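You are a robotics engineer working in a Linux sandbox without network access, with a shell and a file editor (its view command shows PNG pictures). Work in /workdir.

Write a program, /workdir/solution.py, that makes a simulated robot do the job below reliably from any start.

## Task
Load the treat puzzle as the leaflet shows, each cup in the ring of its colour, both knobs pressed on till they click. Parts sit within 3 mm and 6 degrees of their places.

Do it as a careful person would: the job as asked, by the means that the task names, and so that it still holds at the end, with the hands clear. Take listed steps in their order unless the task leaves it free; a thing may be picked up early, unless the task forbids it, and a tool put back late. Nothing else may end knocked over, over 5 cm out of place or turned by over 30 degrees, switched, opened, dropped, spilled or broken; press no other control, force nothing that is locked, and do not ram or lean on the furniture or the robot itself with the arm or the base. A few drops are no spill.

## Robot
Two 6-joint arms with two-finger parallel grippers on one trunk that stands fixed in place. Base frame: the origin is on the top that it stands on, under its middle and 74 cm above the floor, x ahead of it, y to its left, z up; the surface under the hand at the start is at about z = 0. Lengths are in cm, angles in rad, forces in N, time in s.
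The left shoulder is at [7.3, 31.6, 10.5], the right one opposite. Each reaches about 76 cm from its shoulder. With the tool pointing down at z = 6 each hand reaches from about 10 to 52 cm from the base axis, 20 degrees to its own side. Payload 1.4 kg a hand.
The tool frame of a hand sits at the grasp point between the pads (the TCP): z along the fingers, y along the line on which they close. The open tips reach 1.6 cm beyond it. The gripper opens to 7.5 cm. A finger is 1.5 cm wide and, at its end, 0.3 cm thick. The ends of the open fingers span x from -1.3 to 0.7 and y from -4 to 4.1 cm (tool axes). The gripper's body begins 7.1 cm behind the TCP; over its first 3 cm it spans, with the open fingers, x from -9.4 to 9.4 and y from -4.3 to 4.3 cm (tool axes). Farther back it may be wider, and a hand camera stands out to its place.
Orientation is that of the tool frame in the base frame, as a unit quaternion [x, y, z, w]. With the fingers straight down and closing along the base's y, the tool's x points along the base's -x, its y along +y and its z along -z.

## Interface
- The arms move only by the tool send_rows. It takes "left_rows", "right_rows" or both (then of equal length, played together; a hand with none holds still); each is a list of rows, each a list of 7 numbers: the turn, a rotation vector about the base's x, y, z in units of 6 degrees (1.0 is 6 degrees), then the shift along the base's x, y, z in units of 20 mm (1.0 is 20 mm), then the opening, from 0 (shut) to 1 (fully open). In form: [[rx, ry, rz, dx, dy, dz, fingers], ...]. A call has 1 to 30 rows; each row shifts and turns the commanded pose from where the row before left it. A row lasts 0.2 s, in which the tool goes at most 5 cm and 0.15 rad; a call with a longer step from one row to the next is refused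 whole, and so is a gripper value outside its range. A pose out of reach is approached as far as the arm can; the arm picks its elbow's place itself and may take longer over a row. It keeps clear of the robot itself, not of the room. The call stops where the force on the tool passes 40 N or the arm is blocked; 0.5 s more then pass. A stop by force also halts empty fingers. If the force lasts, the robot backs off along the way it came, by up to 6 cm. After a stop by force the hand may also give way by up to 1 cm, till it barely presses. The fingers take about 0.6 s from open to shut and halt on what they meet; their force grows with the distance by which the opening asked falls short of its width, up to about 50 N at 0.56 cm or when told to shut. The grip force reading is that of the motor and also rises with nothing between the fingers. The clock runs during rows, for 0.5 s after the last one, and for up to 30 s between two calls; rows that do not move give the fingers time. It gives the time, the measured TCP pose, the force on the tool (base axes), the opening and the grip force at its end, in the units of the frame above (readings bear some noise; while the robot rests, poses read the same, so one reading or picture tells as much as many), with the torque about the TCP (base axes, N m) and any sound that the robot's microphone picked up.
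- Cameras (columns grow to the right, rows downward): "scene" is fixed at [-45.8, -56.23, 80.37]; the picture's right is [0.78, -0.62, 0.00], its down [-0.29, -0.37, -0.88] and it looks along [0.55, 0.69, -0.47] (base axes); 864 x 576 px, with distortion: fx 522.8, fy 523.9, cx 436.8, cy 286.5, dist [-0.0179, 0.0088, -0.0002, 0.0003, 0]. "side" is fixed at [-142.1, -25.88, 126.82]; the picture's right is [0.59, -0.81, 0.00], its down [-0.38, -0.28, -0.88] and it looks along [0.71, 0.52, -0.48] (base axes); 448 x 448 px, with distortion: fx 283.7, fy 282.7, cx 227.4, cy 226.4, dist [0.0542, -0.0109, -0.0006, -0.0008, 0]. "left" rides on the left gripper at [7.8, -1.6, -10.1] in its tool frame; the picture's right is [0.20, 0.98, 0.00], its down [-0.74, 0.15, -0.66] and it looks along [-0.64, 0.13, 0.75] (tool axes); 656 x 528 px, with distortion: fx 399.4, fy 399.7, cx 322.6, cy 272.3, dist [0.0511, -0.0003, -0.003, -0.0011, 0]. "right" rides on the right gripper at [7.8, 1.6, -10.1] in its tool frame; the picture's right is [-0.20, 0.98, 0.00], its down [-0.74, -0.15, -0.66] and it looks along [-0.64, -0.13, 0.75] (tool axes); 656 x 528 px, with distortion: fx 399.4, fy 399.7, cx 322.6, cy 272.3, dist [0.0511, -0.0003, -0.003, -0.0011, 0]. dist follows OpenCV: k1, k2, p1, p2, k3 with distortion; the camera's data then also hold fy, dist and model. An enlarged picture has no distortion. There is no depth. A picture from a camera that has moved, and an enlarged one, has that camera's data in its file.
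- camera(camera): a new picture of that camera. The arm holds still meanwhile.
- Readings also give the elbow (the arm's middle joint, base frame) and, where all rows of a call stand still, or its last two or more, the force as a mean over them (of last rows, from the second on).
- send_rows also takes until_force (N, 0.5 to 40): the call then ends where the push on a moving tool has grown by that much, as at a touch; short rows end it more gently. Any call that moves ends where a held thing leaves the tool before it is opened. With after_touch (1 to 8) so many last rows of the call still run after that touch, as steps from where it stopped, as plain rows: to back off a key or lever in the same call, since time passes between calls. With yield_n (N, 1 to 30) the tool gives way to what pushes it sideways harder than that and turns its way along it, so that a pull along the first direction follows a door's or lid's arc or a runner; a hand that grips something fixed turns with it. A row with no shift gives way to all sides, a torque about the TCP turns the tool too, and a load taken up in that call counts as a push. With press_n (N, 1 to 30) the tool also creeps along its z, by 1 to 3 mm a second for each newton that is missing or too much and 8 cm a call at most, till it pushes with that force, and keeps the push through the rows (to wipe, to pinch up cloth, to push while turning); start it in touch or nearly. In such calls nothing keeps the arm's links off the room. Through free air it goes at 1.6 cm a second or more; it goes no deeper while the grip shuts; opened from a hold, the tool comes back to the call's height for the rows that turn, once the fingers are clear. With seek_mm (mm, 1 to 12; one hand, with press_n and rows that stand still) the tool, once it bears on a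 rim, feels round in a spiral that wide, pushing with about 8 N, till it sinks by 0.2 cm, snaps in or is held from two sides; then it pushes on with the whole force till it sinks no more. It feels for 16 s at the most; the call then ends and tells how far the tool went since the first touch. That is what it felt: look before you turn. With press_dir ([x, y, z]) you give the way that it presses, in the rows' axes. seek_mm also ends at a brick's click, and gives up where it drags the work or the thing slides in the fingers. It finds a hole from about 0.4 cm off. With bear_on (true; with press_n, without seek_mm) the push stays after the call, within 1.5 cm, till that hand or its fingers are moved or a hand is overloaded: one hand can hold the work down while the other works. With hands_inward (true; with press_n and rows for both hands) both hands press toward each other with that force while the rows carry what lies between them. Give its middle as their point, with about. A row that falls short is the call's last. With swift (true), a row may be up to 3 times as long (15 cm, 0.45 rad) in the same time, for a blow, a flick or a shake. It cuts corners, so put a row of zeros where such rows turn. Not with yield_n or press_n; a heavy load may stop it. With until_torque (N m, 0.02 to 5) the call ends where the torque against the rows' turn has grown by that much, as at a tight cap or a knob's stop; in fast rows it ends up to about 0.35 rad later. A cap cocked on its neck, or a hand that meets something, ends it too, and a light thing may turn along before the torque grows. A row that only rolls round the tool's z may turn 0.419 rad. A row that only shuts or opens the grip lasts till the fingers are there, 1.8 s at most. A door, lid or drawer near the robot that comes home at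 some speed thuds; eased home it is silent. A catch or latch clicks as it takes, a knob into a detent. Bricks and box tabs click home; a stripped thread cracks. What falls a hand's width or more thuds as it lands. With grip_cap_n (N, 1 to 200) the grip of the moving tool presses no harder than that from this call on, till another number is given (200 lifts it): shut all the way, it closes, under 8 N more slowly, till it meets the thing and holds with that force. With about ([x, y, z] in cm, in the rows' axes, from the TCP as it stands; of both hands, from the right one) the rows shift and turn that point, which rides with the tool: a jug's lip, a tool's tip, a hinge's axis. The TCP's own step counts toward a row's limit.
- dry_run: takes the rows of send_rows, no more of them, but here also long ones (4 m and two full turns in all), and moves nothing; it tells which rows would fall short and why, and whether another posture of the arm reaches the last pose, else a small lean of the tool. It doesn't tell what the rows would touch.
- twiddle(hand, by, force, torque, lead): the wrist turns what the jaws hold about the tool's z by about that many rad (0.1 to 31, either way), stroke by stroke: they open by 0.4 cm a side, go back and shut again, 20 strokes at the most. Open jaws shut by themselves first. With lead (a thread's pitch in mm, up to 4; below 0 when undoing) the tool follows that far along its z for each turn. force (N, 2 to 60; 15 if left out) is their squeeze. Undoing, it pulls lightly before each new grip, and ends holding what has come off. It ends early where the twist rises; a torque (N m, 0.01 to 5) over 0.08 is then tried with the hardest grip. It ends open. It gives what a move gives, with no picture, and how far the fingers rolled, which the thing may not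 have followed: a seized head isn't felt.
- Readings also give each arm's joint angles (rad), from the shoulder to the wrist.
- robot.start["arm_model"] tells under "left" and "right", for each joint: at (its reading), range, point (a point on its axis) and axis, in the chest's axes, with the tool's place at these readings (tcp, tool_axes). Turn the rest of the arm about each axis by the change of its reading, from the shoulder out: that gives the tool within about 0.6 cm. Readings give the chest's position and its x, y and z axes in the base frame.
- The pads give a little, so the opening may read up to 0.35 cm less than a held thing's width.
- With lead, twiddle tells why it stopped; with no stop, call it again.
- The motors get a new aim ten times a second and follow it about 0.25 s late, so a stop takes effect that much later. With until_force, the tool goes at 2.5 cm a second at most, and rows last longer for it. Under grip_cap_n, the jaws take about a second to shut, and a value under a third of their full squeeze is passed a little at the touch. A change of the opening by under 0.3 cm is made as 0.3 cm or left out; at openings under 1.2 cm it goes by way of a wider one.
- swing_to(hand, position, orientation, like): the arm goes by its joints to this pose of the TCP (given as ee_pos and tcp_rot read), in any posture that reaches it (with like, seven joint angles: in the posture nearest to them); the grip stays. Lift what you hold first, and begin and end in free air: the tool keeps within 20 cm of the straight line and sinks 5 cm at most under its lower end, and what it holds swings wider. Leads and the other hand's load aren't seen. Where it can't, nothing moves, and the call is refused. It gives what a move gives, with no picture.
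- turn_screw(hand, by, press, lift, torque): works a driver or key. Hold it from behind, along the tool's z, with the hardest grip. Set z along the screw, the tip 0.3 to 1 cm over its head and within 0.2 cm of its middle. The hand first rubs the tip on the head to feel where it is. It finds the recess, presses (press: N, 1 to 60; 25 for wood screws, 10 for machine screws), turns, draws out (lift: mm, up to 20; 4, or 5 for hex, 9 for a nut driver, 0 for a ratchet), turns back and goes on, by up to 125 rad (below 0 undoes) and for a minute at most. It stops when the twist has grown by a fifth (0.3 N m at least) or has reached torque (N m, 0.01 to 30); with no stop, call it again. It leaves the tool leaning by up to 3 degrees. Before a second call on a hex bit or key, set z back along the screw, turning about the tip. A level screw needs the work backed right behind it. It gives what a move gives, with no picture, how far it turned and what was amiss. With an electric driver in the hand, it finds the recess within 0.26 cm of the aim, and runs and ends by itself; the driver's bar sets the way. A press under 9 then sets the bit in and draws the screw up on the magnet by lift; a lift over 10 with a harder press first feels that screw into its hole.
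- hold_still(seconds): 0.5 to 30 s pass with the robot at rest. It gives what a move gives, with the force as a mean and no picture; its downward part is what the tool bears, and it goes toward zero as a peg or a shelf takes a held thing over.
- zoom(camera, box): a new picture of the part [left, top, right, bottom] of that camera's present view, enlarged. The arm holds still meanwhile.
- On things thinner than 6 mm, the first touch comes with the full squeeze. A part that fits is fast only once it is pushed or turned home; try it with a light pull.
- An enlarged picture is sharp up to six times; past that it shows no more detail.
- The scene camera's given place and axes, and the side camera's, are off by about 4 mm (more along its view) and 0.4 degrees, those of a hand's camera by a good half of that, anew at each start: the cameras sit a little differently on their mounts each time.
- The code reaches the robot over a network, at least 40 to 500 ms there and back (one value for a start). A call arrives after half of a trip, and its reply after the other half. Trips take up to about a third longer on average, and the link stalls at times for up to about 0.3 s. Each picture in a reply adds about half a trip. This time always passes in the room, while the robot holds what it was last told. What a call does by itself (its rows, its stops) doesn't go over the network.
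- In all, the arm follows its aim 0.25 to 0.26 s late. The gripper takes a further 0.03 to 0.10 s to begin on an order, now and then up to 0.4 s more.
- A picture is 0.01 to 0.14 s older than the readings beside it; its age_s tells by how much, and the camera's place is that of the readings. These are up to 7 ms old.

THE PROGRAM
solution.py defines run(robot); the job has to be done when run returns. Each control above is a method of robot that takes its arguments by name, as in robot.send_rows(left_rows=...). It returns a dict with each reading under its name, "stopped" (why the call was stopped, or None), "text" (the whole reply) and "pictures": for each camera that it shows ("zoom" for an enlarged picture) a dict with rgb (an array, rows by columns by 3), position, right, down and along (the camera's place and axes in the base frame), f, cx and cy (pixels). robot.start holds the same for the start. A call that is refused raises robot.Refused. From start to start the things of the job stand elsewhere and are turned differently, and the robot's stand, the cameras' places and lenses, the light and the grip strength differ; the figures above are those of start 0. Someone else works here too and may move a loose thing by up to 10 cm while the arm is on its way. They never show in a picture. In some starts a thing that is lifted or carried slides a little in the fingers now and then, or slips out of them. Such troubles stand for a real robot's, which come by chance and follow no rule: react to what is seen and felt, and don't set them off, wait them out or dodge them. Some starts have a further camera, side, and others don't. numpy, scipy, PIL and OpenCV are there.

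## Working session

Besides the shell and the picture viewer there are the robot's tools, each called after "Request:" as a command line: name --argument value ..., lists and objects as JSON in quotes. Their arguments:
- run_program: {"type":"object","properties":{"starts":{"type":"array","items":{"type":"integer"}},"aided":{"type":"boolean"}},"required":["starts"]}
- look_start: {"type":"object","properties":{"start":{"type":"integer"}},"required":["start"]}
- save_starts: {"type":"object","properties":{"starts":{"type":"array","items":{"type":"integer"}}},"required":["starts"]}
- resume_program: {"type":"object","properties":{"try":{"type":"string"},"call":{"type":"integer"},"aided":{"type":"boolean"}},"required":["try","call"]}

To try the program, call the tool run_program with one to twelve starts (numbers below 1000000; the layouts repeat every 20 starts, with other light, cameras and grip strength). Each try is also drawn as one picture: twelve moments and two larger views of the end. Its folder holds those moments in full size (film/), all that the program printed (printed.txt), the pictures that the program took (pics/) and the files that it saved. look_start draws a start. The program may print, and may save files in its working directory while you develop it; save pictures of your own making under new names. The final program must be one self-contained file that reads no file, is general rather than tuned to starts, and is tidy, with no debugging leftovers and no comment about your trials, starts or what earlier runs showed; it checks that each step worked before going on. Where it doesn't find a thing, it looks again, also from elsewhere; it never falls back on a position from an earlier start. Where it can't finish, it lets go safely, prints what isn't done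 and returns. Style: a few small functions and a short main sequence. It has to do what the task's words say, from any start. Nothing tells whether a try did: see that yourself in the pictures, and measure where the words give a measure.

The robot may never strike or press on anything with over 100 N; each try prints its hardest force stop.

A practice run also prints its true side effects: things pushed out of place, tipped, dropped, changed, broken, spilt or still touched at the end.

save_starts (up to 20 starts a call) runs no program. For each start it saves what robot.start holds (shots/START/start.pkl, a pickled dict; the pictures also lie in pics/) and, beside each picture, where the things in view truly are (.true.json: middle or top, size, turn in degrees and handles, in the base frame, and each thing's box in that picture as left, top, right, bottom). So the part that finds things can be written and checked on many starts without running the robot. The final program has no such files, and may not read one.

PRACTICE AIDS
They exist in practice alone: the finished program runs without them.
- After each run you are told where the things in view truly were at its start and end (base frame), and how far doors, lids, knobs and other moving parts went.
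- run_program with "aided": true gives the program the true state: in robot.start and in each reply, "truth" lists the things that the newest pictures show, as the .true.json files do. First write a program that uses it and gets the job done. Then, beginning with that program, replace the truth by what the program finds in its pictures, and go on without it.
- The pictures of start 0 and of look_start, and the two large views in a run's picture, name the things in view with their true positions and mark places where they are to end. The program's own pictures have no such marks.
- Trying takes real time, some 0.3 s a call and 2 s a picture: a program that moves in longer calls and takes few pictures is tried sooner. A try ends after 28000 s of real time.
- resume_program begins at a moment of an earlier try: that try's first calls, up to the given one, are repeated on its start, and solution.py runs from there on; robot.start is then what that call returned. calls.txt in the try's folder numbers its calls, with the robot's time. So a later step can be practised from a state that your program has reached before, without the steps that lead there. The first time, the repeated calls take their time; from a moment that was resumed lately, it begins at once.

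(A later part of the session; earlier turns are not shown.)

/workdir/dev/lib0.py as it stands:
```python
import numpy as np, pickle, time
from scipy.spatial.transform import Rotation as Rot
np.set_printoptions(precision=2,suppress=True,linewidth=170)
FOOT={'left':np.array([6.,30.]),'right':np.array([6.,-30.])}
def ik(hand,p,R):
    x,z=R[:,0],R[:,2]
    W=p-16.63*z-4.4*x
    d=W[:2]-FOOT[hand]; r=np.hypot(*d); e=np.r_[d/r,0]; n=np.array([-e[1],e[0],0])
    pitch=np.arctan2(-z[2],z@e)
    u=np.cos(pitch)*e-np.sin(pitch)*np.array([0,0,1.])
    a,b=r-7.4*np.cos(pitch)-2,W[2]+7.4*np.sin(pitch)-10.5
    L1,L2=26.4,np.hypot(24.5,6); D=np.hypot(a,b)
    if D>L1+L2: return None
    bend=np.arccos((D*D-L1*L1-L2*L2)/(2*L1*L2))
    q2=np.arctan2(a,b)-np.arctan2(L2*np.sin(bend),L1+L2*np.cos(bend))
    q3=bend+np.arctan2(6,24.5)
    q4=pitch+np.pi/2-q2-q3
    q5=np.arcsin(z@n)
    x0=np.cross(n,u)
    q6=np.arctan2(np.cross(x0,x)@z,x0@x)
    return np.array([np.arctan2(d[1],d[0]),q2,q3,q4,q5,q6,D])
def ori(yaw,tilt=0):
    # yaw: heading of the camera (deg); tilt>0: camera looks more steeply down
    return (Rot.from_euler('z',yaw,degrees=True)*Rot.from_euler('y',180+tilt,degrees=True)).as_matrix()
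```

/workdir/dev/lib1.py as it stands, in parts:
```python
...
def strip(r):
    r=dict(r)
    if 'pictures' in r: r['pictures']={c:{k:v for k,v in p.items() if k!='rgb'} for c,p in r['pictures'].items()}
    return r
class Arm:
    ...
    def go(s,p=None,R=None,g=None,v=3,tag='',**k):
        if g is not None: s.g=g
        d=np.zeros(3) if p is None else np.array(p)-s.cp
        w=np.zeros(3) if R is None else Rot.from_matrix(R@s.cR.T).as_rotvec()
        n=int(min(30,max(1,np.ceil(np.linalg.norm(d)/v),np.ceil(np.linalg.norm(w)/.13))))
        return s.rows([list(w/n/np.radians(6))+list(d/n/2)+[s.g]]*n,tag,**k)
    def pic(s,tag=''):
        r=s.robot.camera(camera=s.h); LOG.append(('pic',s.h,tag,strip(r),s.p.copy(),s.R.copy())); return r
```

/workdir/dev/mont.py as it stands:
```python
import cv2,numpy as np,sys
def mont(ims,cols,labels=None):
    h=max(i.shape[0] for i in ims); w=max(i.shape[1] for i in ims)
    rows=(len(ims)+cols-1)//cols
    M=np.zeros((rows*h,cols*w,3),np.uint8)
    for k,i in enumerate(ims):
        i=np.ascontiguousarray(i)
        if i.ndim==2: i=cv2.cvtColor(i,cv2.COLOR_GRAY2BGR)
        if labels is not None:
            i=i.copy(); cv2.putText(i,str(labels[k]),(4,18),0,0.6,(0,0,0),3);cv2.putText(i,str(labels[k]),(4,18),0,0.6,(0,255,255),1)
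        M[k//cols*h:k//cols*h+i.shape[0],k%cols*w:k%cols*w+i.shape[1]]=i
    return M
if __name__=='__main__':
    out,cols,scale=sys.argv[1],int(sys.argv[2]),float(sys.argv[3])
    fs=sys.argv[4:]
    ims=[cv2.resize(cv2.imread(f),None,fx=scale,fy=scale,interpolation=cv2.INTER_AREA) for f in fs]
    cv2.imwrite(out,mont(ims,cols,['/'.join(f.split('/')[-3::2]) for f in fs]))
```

View /workdir/v/a.png

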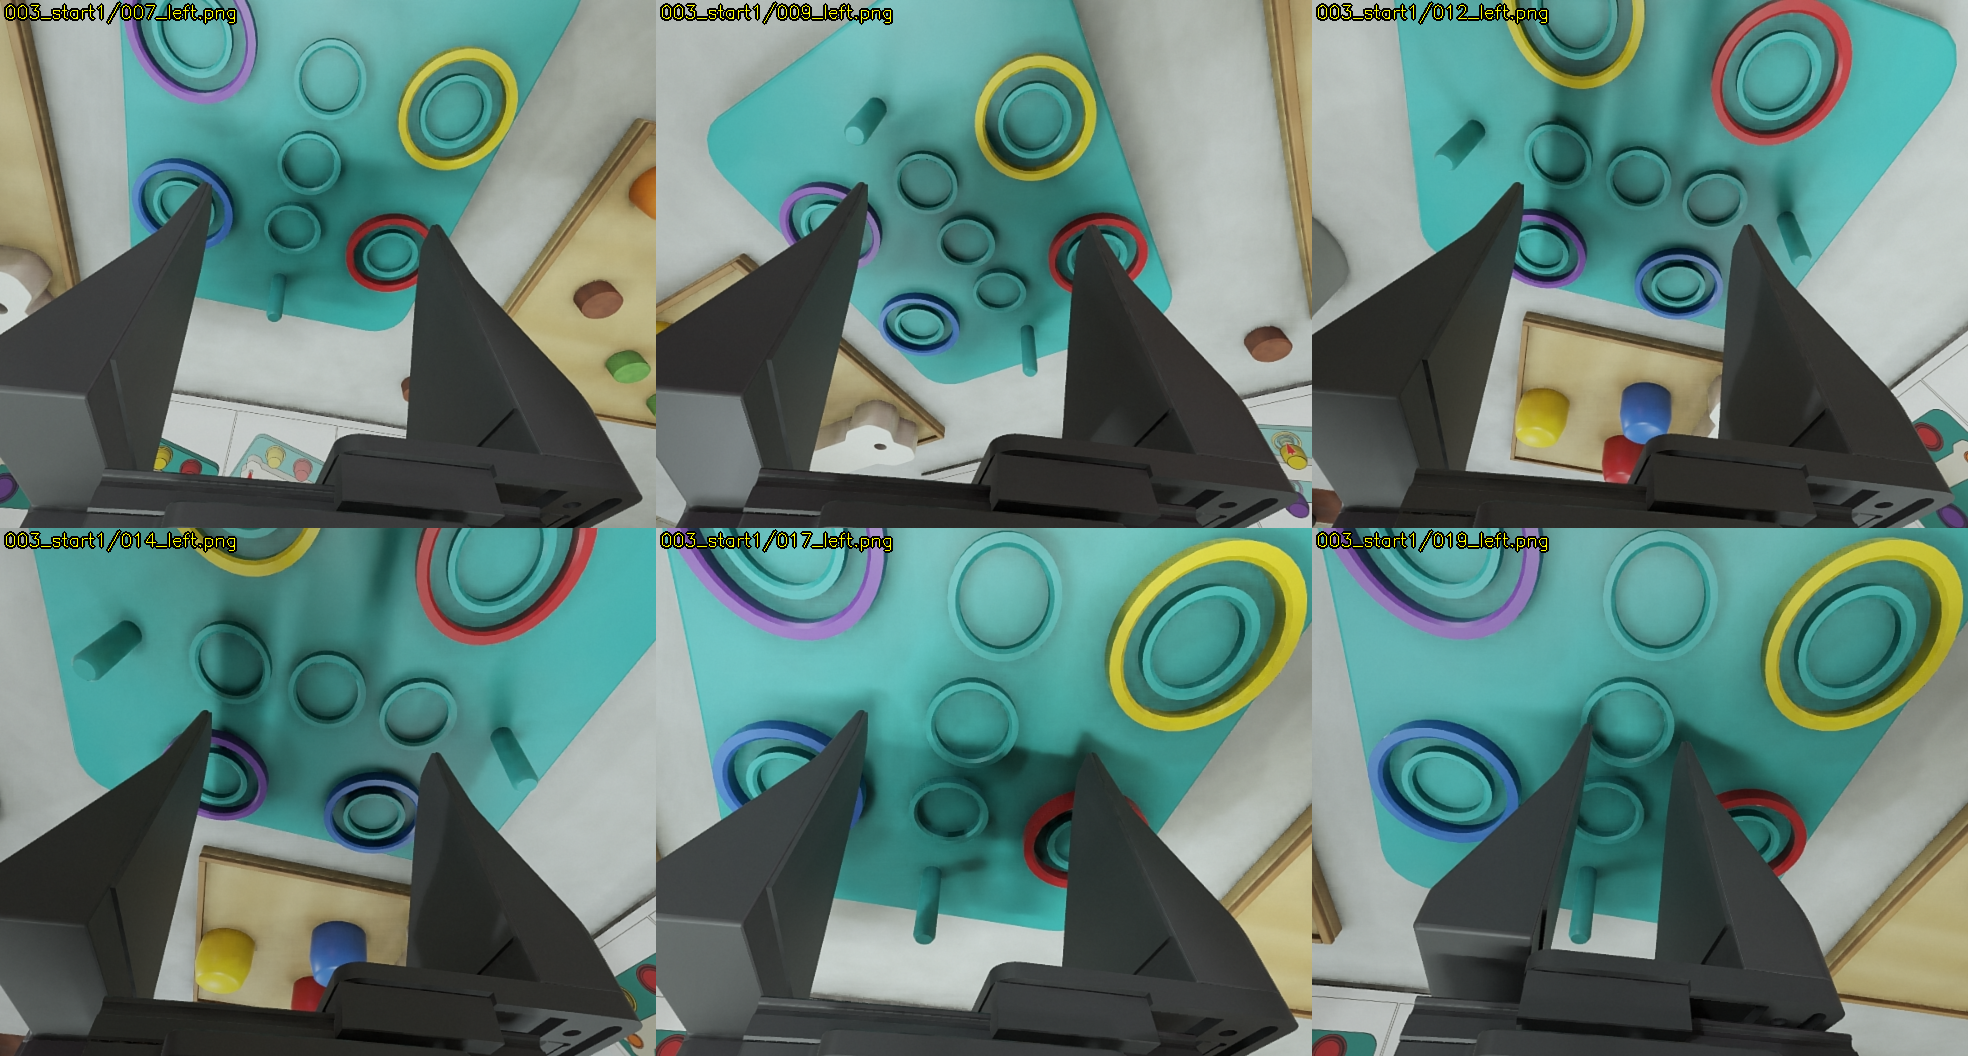

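View /workdir/v/b.png

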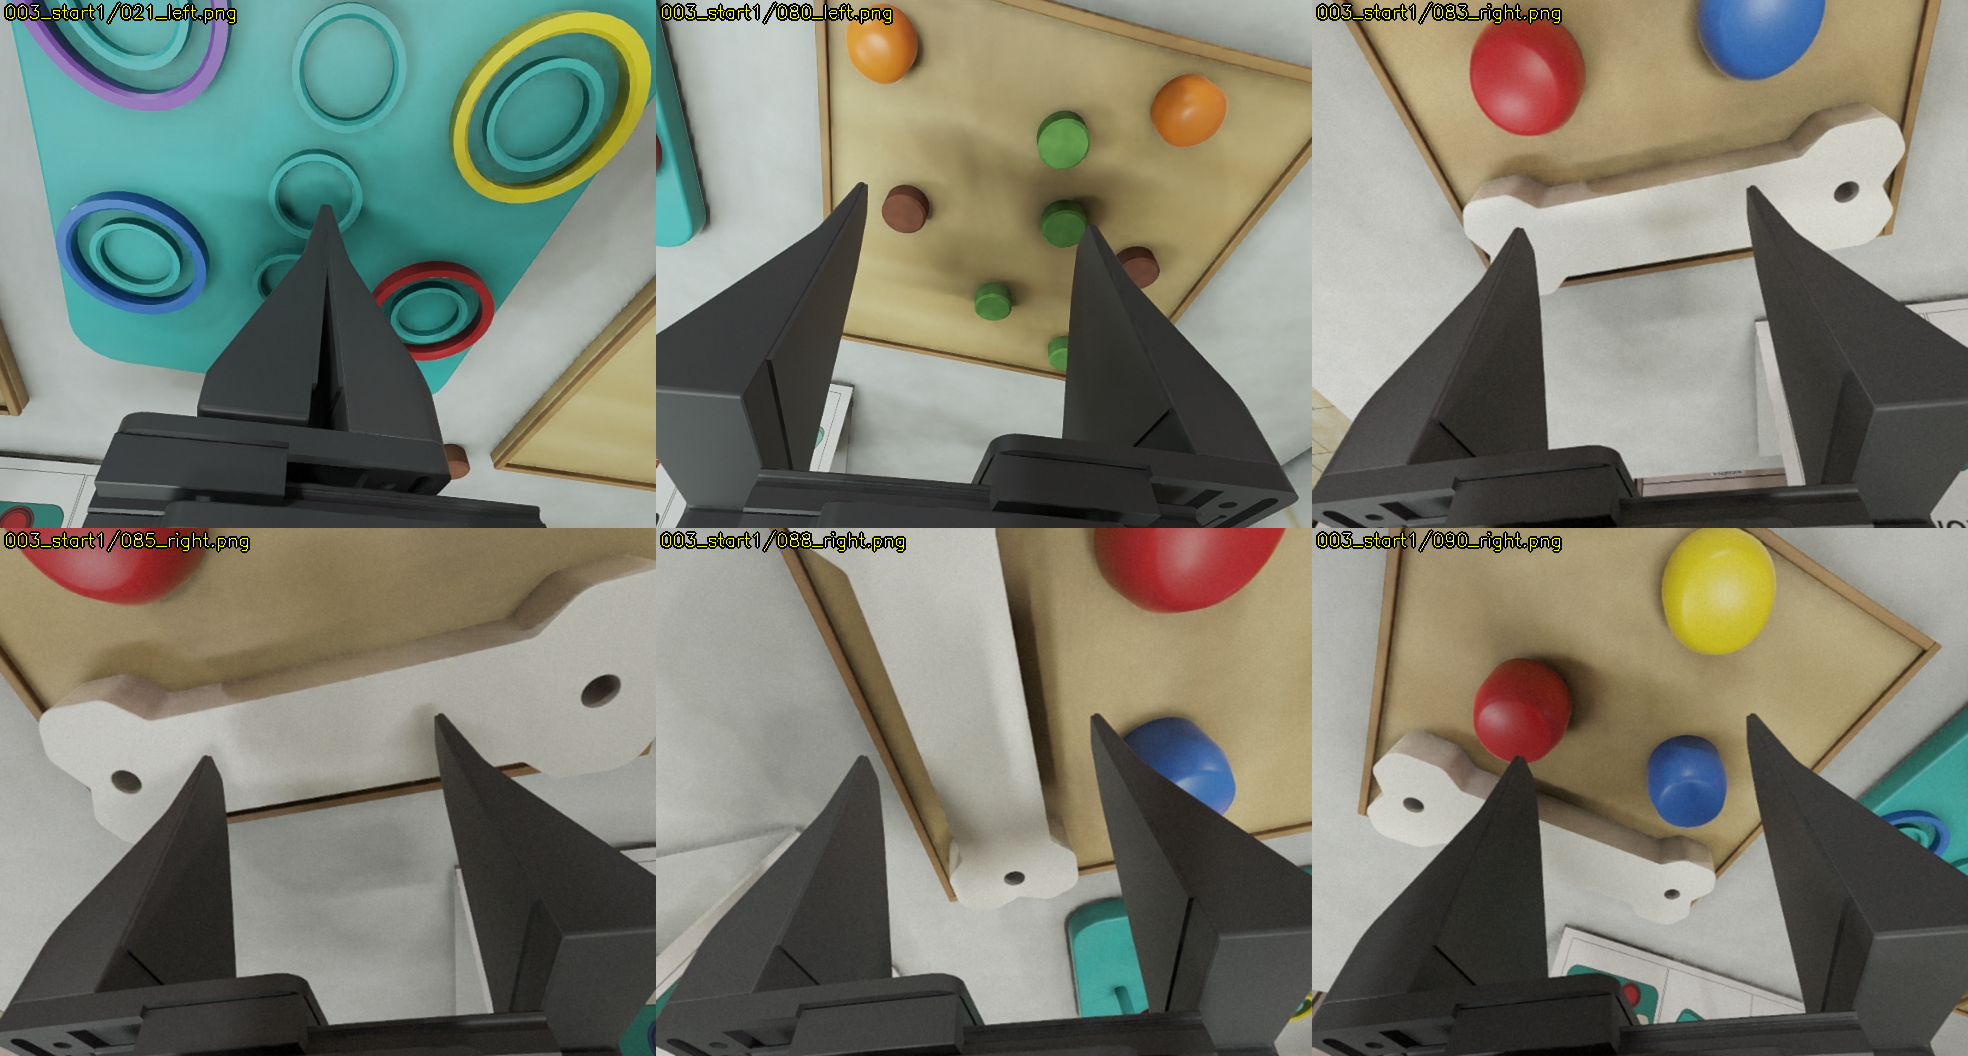

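```bash
cd /workdir && cat > dev/vis0.py <<'E'
import cv2,json,glob,pickle,numpy as np
from scipy.spatial.transform import Rotation as Rot
from scipy.optimize import least_squares
from mont import mont
np.set_printoptions(precision=3,suppress=True,linewidth=170)
def load(f):
    p=json.load(open(f[:-4]+'.json')); p['rgb']=cv2.imread(f)[:,:,::-1].copy(); return p
def pose(R=np.eye(3),p=(0,0,0)):
    T=np.eye(4);T[:3,:3]=R;T[:3,3]=p;return T
def rv(v): return cv2.Rodrigues(np.array(v,float))[0]
def app(T,P): return P@T[:3,:3].T+T[:3,3]
inv=np.linalg.inv
HUE={'teal':(150,195,.25),'blue':(205,245,.3),'purple':(255,310,.22),'red':(335,372,.5),'yellow':(47,75,.5),'mint':(78,135,.3),'liver':(-10,22,.25),'knob':(15,36,.66)}
class View:
    def __init__(s,p):
        s.K=np.array([[p['f'],0,p['cx']],[0,p.get('fy',p['f']),p['cy']],[0,0,1]])
        s.rgb=cv2.undistort(p['rgb'],s.K,np.array(p.get('dist',np.zeros(5)),float)).astype(np.float32)
        s.T=pose(np.array([p['right'],p['down'],p['along']]).T,p['position'])
        s.hsv=cv2.cvtColor(cv2.GaussianBlur(s.rgb,(0,0),.8)/255,cv2.COLOR_RGB2HSV)
        s.m={}
        s.bad=cv2.dilate(cv2.morphologyEx(((s.hsv[...,2]<.36)&(s.hsv[...,1]<.25)).astype(np.uint8),cv2.MORPH_OPEN,np.ones((5,5))),np.ones((9,9)))
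        s.bad[:8]=s.bad[-8:]=1;s.bad[:,:14]=s.bad[:,-14:]=1
    def mask(s,c):
        if c not in s.m:
            a,b,sm=HUE[c];s.m[c]=(((s.hsv[...,0]-a)%360<b-a)&(s.hsv[...,1]>sm)).astype(np.float32)
        return s.m[c]
    def proj(s,P): 
        q=P@s.K.T; return q[...,:2]/np.maximum(q[...,2:],.1)
    def edges(s,c,P,D,reach):
        uv=s.proj(P);t=s.proj(P+.01*D)-uv;t/=np.linalg.norm(t,axis=1)[:,None]+1e-12
        n=np.c_[-t[:,1],t[:,0]]
        def samp(im,at,**k):
            g=(uv[:,None]+at[...,None]*n[:,None]).astype(np.float32);return cv2.remap(im,g[...,0],g[...,1],cv2.INTER_LINEAR,**k)
        o=np.arange(-reach,reach+1.)
        m=samp(s.mask(c),o[None])>.5
        tr=m[:,:-1]&~m[:,1:]
        cost=np.where(tr,abs(o[:-1]+.5),999);k=cost.argmin(1);ok=cost.min(1)<999
        e=o[k]+.5
        for _ in range(2):
            w=np.arange(-3,3.1,.5)
            pr=samp(s.rgb,e[:,None]+w);a=pr[:,:2].mean(1);b=pr[:,-2:].mean(1)
            f=np.einsum('nkc,nc->nk',pr-b[:,None],a-b)/(((a-b)**2).sum(1)[:,None]+1)
            e=e+np.clip(f,0,1).sum(1)*.5-3.25
        ok&=samp(s.bad,e[:,None],borderValue=1)[:,0]==0
        return uv+e[:,None]*n,n,ok
def circ(c,r,n=48):
    a=np.arange(n)*2*np.pi/n;N=np.c_[np.cos(a),np.sin(a),0*a]
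    return np.array([c[0],c[1],0])+r*N,N
def wall(P,N,z0,z1,eye):
    P=P.copy();P[:,2]=np.where(((eye-P)*N).sum(1)>0,z0,z1)
    return P,np.c_[-N[:,1],N[:,0],0*N[:,0]]
def draw(im,uv,col,sc=1):
    for p in uv:
        if abs(p).max()<5000: cv2.circle(im,(int((p[0]*sc+(sc-1)/2)*16),int((p[1]*sc+(sc-1)/2)*16)),16,col,-1,cv2.LINE_AA,4)
E
cat > dev/g1.py <<'E'
from vis0 import *
v=View(load('../runs/002_start1/pics/002_zoom.png'))
B=pose(rv([0,0,np.radians(178)]),[23.8,13.2,0]);C=inv(B)@v.T
def bp(u,z):
    d=C[:3,:3]@inv(v.K)@[*u,1];return C[:3,3]+d*(z-C[2,3])/d[2]
for n,u,z in [('red',(408,175),2.3),('yel',(277,241),2.3),('blue',(576,306),2.3),('pur',(442,383),2.3),('w',(486,242),2),('w',(424,275),2),('w',(359,312),2),('post',(546,217),1.6),('post',(293,355),1.6),('tip',(549,158),5.7),('tip',(293,293),5.7),('o',(384,383),2.3),('i',(393,383),2.3),('wo',(390,275),2),('wi',(396,275),2)]: print(n,bp(u,z))
E
cd dev; python3 g1.py
```

```text
red [-3.831 -7.001  2.3  ]
yel [ 5.4   -6.885  2.3  ]
blue [-4.039  6.152  2.3  ]
pur [5.204 6.31  2.3  ]
w [-3.845 -0.536  2.   ]
w [ 0.548 -0.49   2.   ]
w [ 5.104 -0.304  2.   ]
post [-8.204 -0.488  1.6  ]
post [ 9.524 -0.145  1.6  ]
tip [-8.082 -0.558  5.7  ]
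tip [ 9.562 -0.227  5.7  ]
o [7.535 4.626 2.3  ]
i [7.173 4.888 2.3  ]
wo [ 1.999 -1.538  2.   ]
wi [ 1.743 -1.353  2.   ]
```

```bash
cd /workdir/dev && cat > base0.py <<'E'
from vis0 import *
G=dict(a=4.6,b=6.6,ro=2.88,ri=2.45,h=.7,top=1.6)
SG={'red':(-1,-1),'yellow':(1,-1),'blue':(-1,1),'purple':(1,1)}
def base_contours(eye,G=G):
    out=[]
    for c,(i,j) in SG.items():
        P,N=circ((i*G['a'],j*G['b']),G['ro']);out.append((c,*wall(P,N,G['top'],G['top']+G['h'],eye)))
        P,N=circ((i*G['a'],j*G['b']),G['ri']);out.append((c,*wall(P,-N,G['top'],G['top']+G['h'],eye)))
    t=np.linspace(-1,1,20);o=0*t
    for sg in(1,-1):
        for P,N in((np.c_[t*9.5,o+10*sg,o],np.c_[o,o+sg,o]),(np.c_[o+12.2*sg,t*7.3,o],np.c_[o+sg,o,o])):
            out.append(('teal',*wall(P,N,0.2,G['top']-G.get('bev',.05),eye)))
    return out
def step(C,x): # C object->camera
    return C@pose(rv(x[:3]),x[3:6])
def gather(v,C,fn,reach):
    obs=[]
    for c,P,D in fn(inv(C)[:3,3]):
        obs.append((P,*v.edges(c,app(C,P),D@C[:3,:3].T,reach)))
    return [np.concatenate(k) for k in zip(*obs)]
def fit(v,C,fn,reaches=(40,30,20,12,8,5,3,3)):
    for reach in reaches:
        P,e,n,ok=gather(v,C,fn,reach)
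        f=lambda x:np.r_[((v.proj(app(step(C,x),P[ok]))-e[ok])*n[ok]).sum(1),x*[50,50,50,3,3,3]]
        r=least_squares(f,np.zeros(6),loss='cauchy',f_scale=reach/4);C=step(C,r.x)
    return C,ok.sum(),np.median(abs(r.fun))
def show(v,C,fn):
    im=v.rgb[...,::-1].astype(np.uint8).copy();P,e,n,ok=gather(v,C,fn,3)
    draw(im,v.proj(app(C,P))[~ok],(0,0,255));draw(im,v.proj(app(C,P))[ok],(255,255,255));return im
E
cat > g2.py <<'E'
from base0 import *
B=pose(rv([0,0,np.radians(178)]),[23.8,13.2,0])
fs=sorted(glob.glob('../runs/003_start1/pics/*.png'))
fs=[f for f in fs if 7<=int(f.split('/')[-1][:3])<=77 or int(f.split('/')[-1][:3])>=93]
ims=[];VC=[]
LOG=[l for l in pickle.load(open('../runs/003_start1/log.pkl','rb')) if l[0]=='pic']
for f in fs:
    v=View(load(f));C,n,r=fit(v,inv(v.T)@B,base_contours)
    l=min(LOG,key=lambda l:np.linalg.norm(l[3]['pictures'][l[1]]['position']-v.T[:3,3]))
    E=B@inv(C)@inv(v.T)
    print(f[-13:],n,round(r,2),l[4],app(E,l[4])-l[4],np.degrees(Rot.from_matrix(E[:3,:3]).as_rotvec()))
    ims.append(show(v,C,base_contours));VC.append((v,C))
cv2.imwrite('../v/a.png',mont(ims[:4]+ims[-2:],3))
VC=VC[:5]+VC[-2:]
keys=['a','b','ro','ri','h']
for it in range(3):
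    obs=[gather(v,C,base_contours,4) for v,C in VC]
    def f(x):
        g=dict(G,**dict(zip(keys,x)));o=[]
        for k,((v,C),(P,e,n,ok)) in enumerate(zip(VC,obs)):
            P=np.concatenate([c[1] for c in base_contours(inv(C)[:3,3],g)])
            o.append(((v.proj(app(step(C,x[5+6*k:]),P[ok]))-e[ok])*n[ok]).sum(1))
        return np.concatenate(o)
    r=least_squares(f,np.r_[[G[k] for k in keys],np.zeros(6*len(VC))],loss='cauchy',f_scale=.7)
    G.update(zip(keys,r.x));VC=[(v,step(C,r.x[5+6*k:])) for k,(v,C) in enumerate(VC)]
    print(r.x[:5],np.median(abs(r.fun)))
E
python3 g2.py
```

```text
/007_left.png 322 0.5 [21.81 13.12 13.15] [ 0.027  0.784 -0.125] [-0.806  2.907  1.267]
/009_left.png 336 0.42 [19.07 16.94 11.97] [ 0.061  0.716 -0.24 ] [-0.647  3.338  1.406]
/012_left.png 293 0.45 [23.8  15.26 12.08] [-0.051  0.659 -0.403] [-0.479  3.635  1.264]
/014_left.png 208 0.46 [24.07 13.    9.41] [ 0.013  0.742 -0.38 ] [-0.122  3.683  1.309]
/017_left.png 224 0.49 [23.91 12.94  5.42] [-0.016  0.768 -0.149] [-0.917  2.937  0.895]
/019_left.png 245 0.55 [23.91 12.99  5.43] [ 0.007  0.742 -0.15 ] [-0.863  2.929  0.876]
/021_left.png 279 0.56 [23.91 12.97  5.43] [ 0.031  0.724 -0.156] [-0.801  2.949  0.883]
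/025_left.png 219 0.53 [23.96 13.04  5.41] [ 0.011  0.746 -0.135] [-0.903  2.891  0.971]
/027_left.png 220 0.53 [23.96 13.04  5.41] [ 0.011  0.746 -0.136] [-0.901  2.89   0.972]
/029_left.png 221 0.48 [24.02 13.1   5.42] [ 0.028  0.737 -0.112] [-0.908  2.868  0.984]
/032_left.png 220 0.48 [24.19 13.09  5.49] [-0.01   0.736 -0.129] [-0.911  2.885  0.986]
/034_left.png 220 0.49 [24.18 13.08  5.49] [-0.001  0.751 -0.141] [-0.934  2.882  0.976]
/036_left.png 221 0.47 [24.15 13.06  5.5 ] [ 0.041  0.764 -0.15 ] [-0.936  2.866  1.033]
/038_left.png 220 0.48 [24.11 13.02  5.51] [ 0.058  0.792 -0.141] [-0.941  2.89   1.091]
/041_left.png 218 0.46 [24.07 12.97  5.51] [ 0.093  0.844 -0.134] [-0.949  2.913  1.205]
/043_left.png 217 0.44 [24.09 12.99  5.51] [ 0.086  0.829 -0.139] [-0.968  2.9    1.137]
/045_left.png 220 0.47 [24.1  13.1   5.53] [ 0.042  0.77  -0.147] [-0.924  2.876  1.024]
/047_left.png 219 0.43 [23.99 13.2   5.53] [ 0.041  0.722 -0.137] [-0.929  2.854  0.97 ]
/050_left.png 219 0.45 [24.01 13.32  5.56] [ 0.019  0.716 -0.135] [-0.89   2.862  1.002]
/052_left.png 219 0.48 [24.01 13.27  5.55] [ 0.036  0.754 -0.134] [-0.834  2.874  1.065]
/054_left.png 218 0.46 [23.98 13.27  5.55] [ 0.049  0.763 -0.127] [-0.855  2.852  1.101]
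/056_left.png 220 0.49 [23.95 13.22  5.54] [ 0.106  0.816 -0.158] [-0.897  2.842  1.199]
/059_left.png 219 0.43 [23.89 13.19  5.53] [ 0.127  0.83  -0.148] [-0.929  2.803  1.261]
/061_left.png 219 0.45 [23.9  13.19  5.54] [ 0.137  0.822 -0.15 ] [-0.93   2.818  1.256]
/063_left.png 221 0.47 [23.91 13.17  5.66] [ 0.151  0.814 -0.168] [-0.933  2.795  1.252]
/065_left.png 221 0.45 [23.93 13.21  5.76] [ 0.115  0.781 -0.151] [-0.965  2.786  1.214]
/068_left.png 222 0.47 [23.95 13.21  5.85] [ 0.114  0.779 -0.16 ] [-0.922  2.761  1.2  ]
/070_left.png 220 0.47 [23.93 13.18  5.84] [ 0.128  0.808 -0.158] [-0.937  2.782  1.244]
/072_left.png 222 0.45 [23.97 13.14  5.83] [ 0.108  0.84  -0.147] [-0.91   2.838  1.252]
/074_left.png 222 0.48 [24.02 13.09  5.81] [ 0.092  0.868 -0.135] [-0.93   2.884  1.231]
/077_left.png 217 0.51 [24.13 13.    5.74] [ 0.101  0.862 -0.144] [-0.854  2.9    1.226]
093_right.png 359 0.44 [20.84  7.5  12.2 ] [ 0.937 -1.177 -0.82 ] [-3.51   1.921 -1.099]
095_right.png 252 0.48 [23.02 12.2   9.91] [ 0.987 -1.074 -0.835] [-3.114  1.64  -0.958]
[4.613 6.628 2.894 2.499 0.734] 0.32973486154336656
[4.614 6.63  2.895 2.502 0.729] 0.34061936044406915
[4.615 6.631 2.895 2.502 0.727] 0.3447735455226848
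```

View /workdir/v/a.png

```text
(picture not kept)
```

```bash
cd /workdir && grep -ho '{"name": "puzzle [^b][^}]*}' shots/*/pics/*.true.json | cut -c1-160| sort | uniq; grep -ho '"name": "[^"]*"' shots/*/pics/*.true.json | sort | uniq -c
cat dev/lib0.py dev/lib1.py - > solution.py <<'E'
def ok(q): return q is not None and abs(q[3])<1.5 and abs(q[5])<2.02 and q[6]<51 and q[2]<3 and q[1]>-1.5
def run(robot):
    L=Arm(robot,'left');R=Arm(robot,'right')
    tr=robot.start['truth']; tr=tr['things'] if isinstance(tr,dict) else tr
    LOG.append(('start',None,None,strip(robot.start)))
    get=lambda n:[np.array(t['centre']) for t in tr if n in t['name']]
    b=get('puzzle base')[0]
    def visit(A,p,ry,tilt,tag):
        d=np.array(p[:2])-FOOT[A.h]; az=np.degrees(np.arctan2(d[1],d[0]))
        for k in range(20):
            if ok(ik(A.h,np.array(p),ori(az+ry,tilt))): break
            p=np.array(p)-np.r_[d/np.linalg.norm(d),0]
        A.go(p,ori(az+ry,tilt),tag=tag);A.pic(tag)
    t=np.mean(get('mint')+get('liver'),0)
    visit(L,[t[0]-8,t[1],14],0,0,'tray')
    for g in(.8,.6,.4,.2,0,1): L.go(g=g);L.pic('gap')
    for n in('mint','liver','knob'):
        for c,ry in zip(sorted(get(n),key=lambda c:c[0])[:2],(-50,50)):
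            visit(L,[c[0],c[1],6.5],ry,0,n)
    L.go(L.cp+[0,0,5])
    for dx,dy,z,ry,ti in[(-8,8,14,0,0),(-8,0,10,70,0),(-6,-7,10,30,0),(0,-7,10,-30,0),(6,-6,10,-90,10),(7,0,10,-40,-10),(6,7,10,0,15),(0,7,10,-60,0),(0,0,10,0,0),(0,0,10,90,0)]:
        visit(L,[b[0]+dx,b[1]+dy,z],ry,ti,'base')
    visit(L,[22,42,14],0,0,'tray')
    visit(R,[22,-28,14],30,0,'tray')
    for g in(.8,.6,.4,.2,0,1): R.go(g=g);R.pic('gap')
    visit(R,[12,-16,14],0,0,'tray')
    for c in sorted(get('hiding'),key=lambda c:c[0]): visit(R,[c[0],c[1],8.5],0,0,'cup')
    c=get('bone')[0]
    visit(R,[c[0],c[1],9],60,0,'bone');visit(R,[c[0],c[1]-6,11],70,15,'bone')
    visit(R,[c[0]-4,c[1],11],-20,0,'bone')
    for dx,dy,z,ry,ti in[(-4,-9,12,0,-10),(-7,-4,10,-50,0),(0,-4,10,0,-15),(6,-6,10,50,0),(3,-3,10,100,15)]:
        visit(R,[b[0]+dx,b[1]+dy,z],ry,ti,'base')
    pickle.dump(LOG,open('log.pkl','wb'))
E
```

```text
{"name": "puzzle leaflet", "centre": [59.9, -6.7, 13.3], "size": [42.0, 19.3, 26.5], "yaw": -89.0, "tilt": 0, "foot_top_z": [0.0, 26.5], "box": [-22, 208, 76, 3
{"name": "puzzle leaflet", "centre": [59.9, -6.7, 13.3], "size": [42.0, 19.3, 26.5], "yaw": -89.0, "tilt": 0, "foot_top_z": [0.0, 26.5], "box": [319, 222, 403, 
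{"name": "puzzle leaflet", "centre": [59.9, -6.7, 13.3], "size": [42.0, 19.3, 26.5], "yaw": -89.0, "tilt": 0, "foot_top_z": [0.0, 26.5], "box": [367, 223, 671, 
{"name": "puzzle leaflet", "centre": [59.9, -6.7, 13.3], "size": [42.0, 19.3, 26.5], "yaw": -89.0, "tilt": 0, "foot_top_z": [0.0, 26.5], "box": [567, 287, 673, 
{"name": "puzzle leaflet", "centre": [59.9, 15.8, 13.3], "size": [42.0, 19.3, 26.5], "yaw": -91.0, "tilt": 0, "foot_top_z": [0.0, 26.5], "box": [-28, 223, 397, 
{"name": "puzzle leaflet", "centre": [59.9, 15.8, 13.3], "size": [42.0, 19.3, 26.5], "yaw": -91.0, "tilt": 0, "foot_top_z": [0.0, 26.5], "box": [297, 218, 385, 
{"name": "puzzle leaflet", "centre": [59.9, 15.8, 13.3], "size": [42.0, 19.3, 26.5], "yaw": -91.0, "tilt": 0, "foot_top_z": [0.0, 26.5], "box": [530, 230, 686, 
{"name": "puzzle leaflet", "centre": [59.9, 15.8, 13.3], "size": [42.0, 19.3, 26.5], "yaw": -91.0, "tilt": 0, "foot_top_z": [0.0, 26.5]}
     80 "name": "bone cover"
     28 "name": "cup parts board"
    312 "name": "hiding cup"
    236 "name": "liver treat"
    152 "name": "lock knob"
    312 "name": "mint treat"
     80 "name": "puzzle base"
      8 "name": "puzzle leaflet"
     72 "name": "treat parts board"
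```

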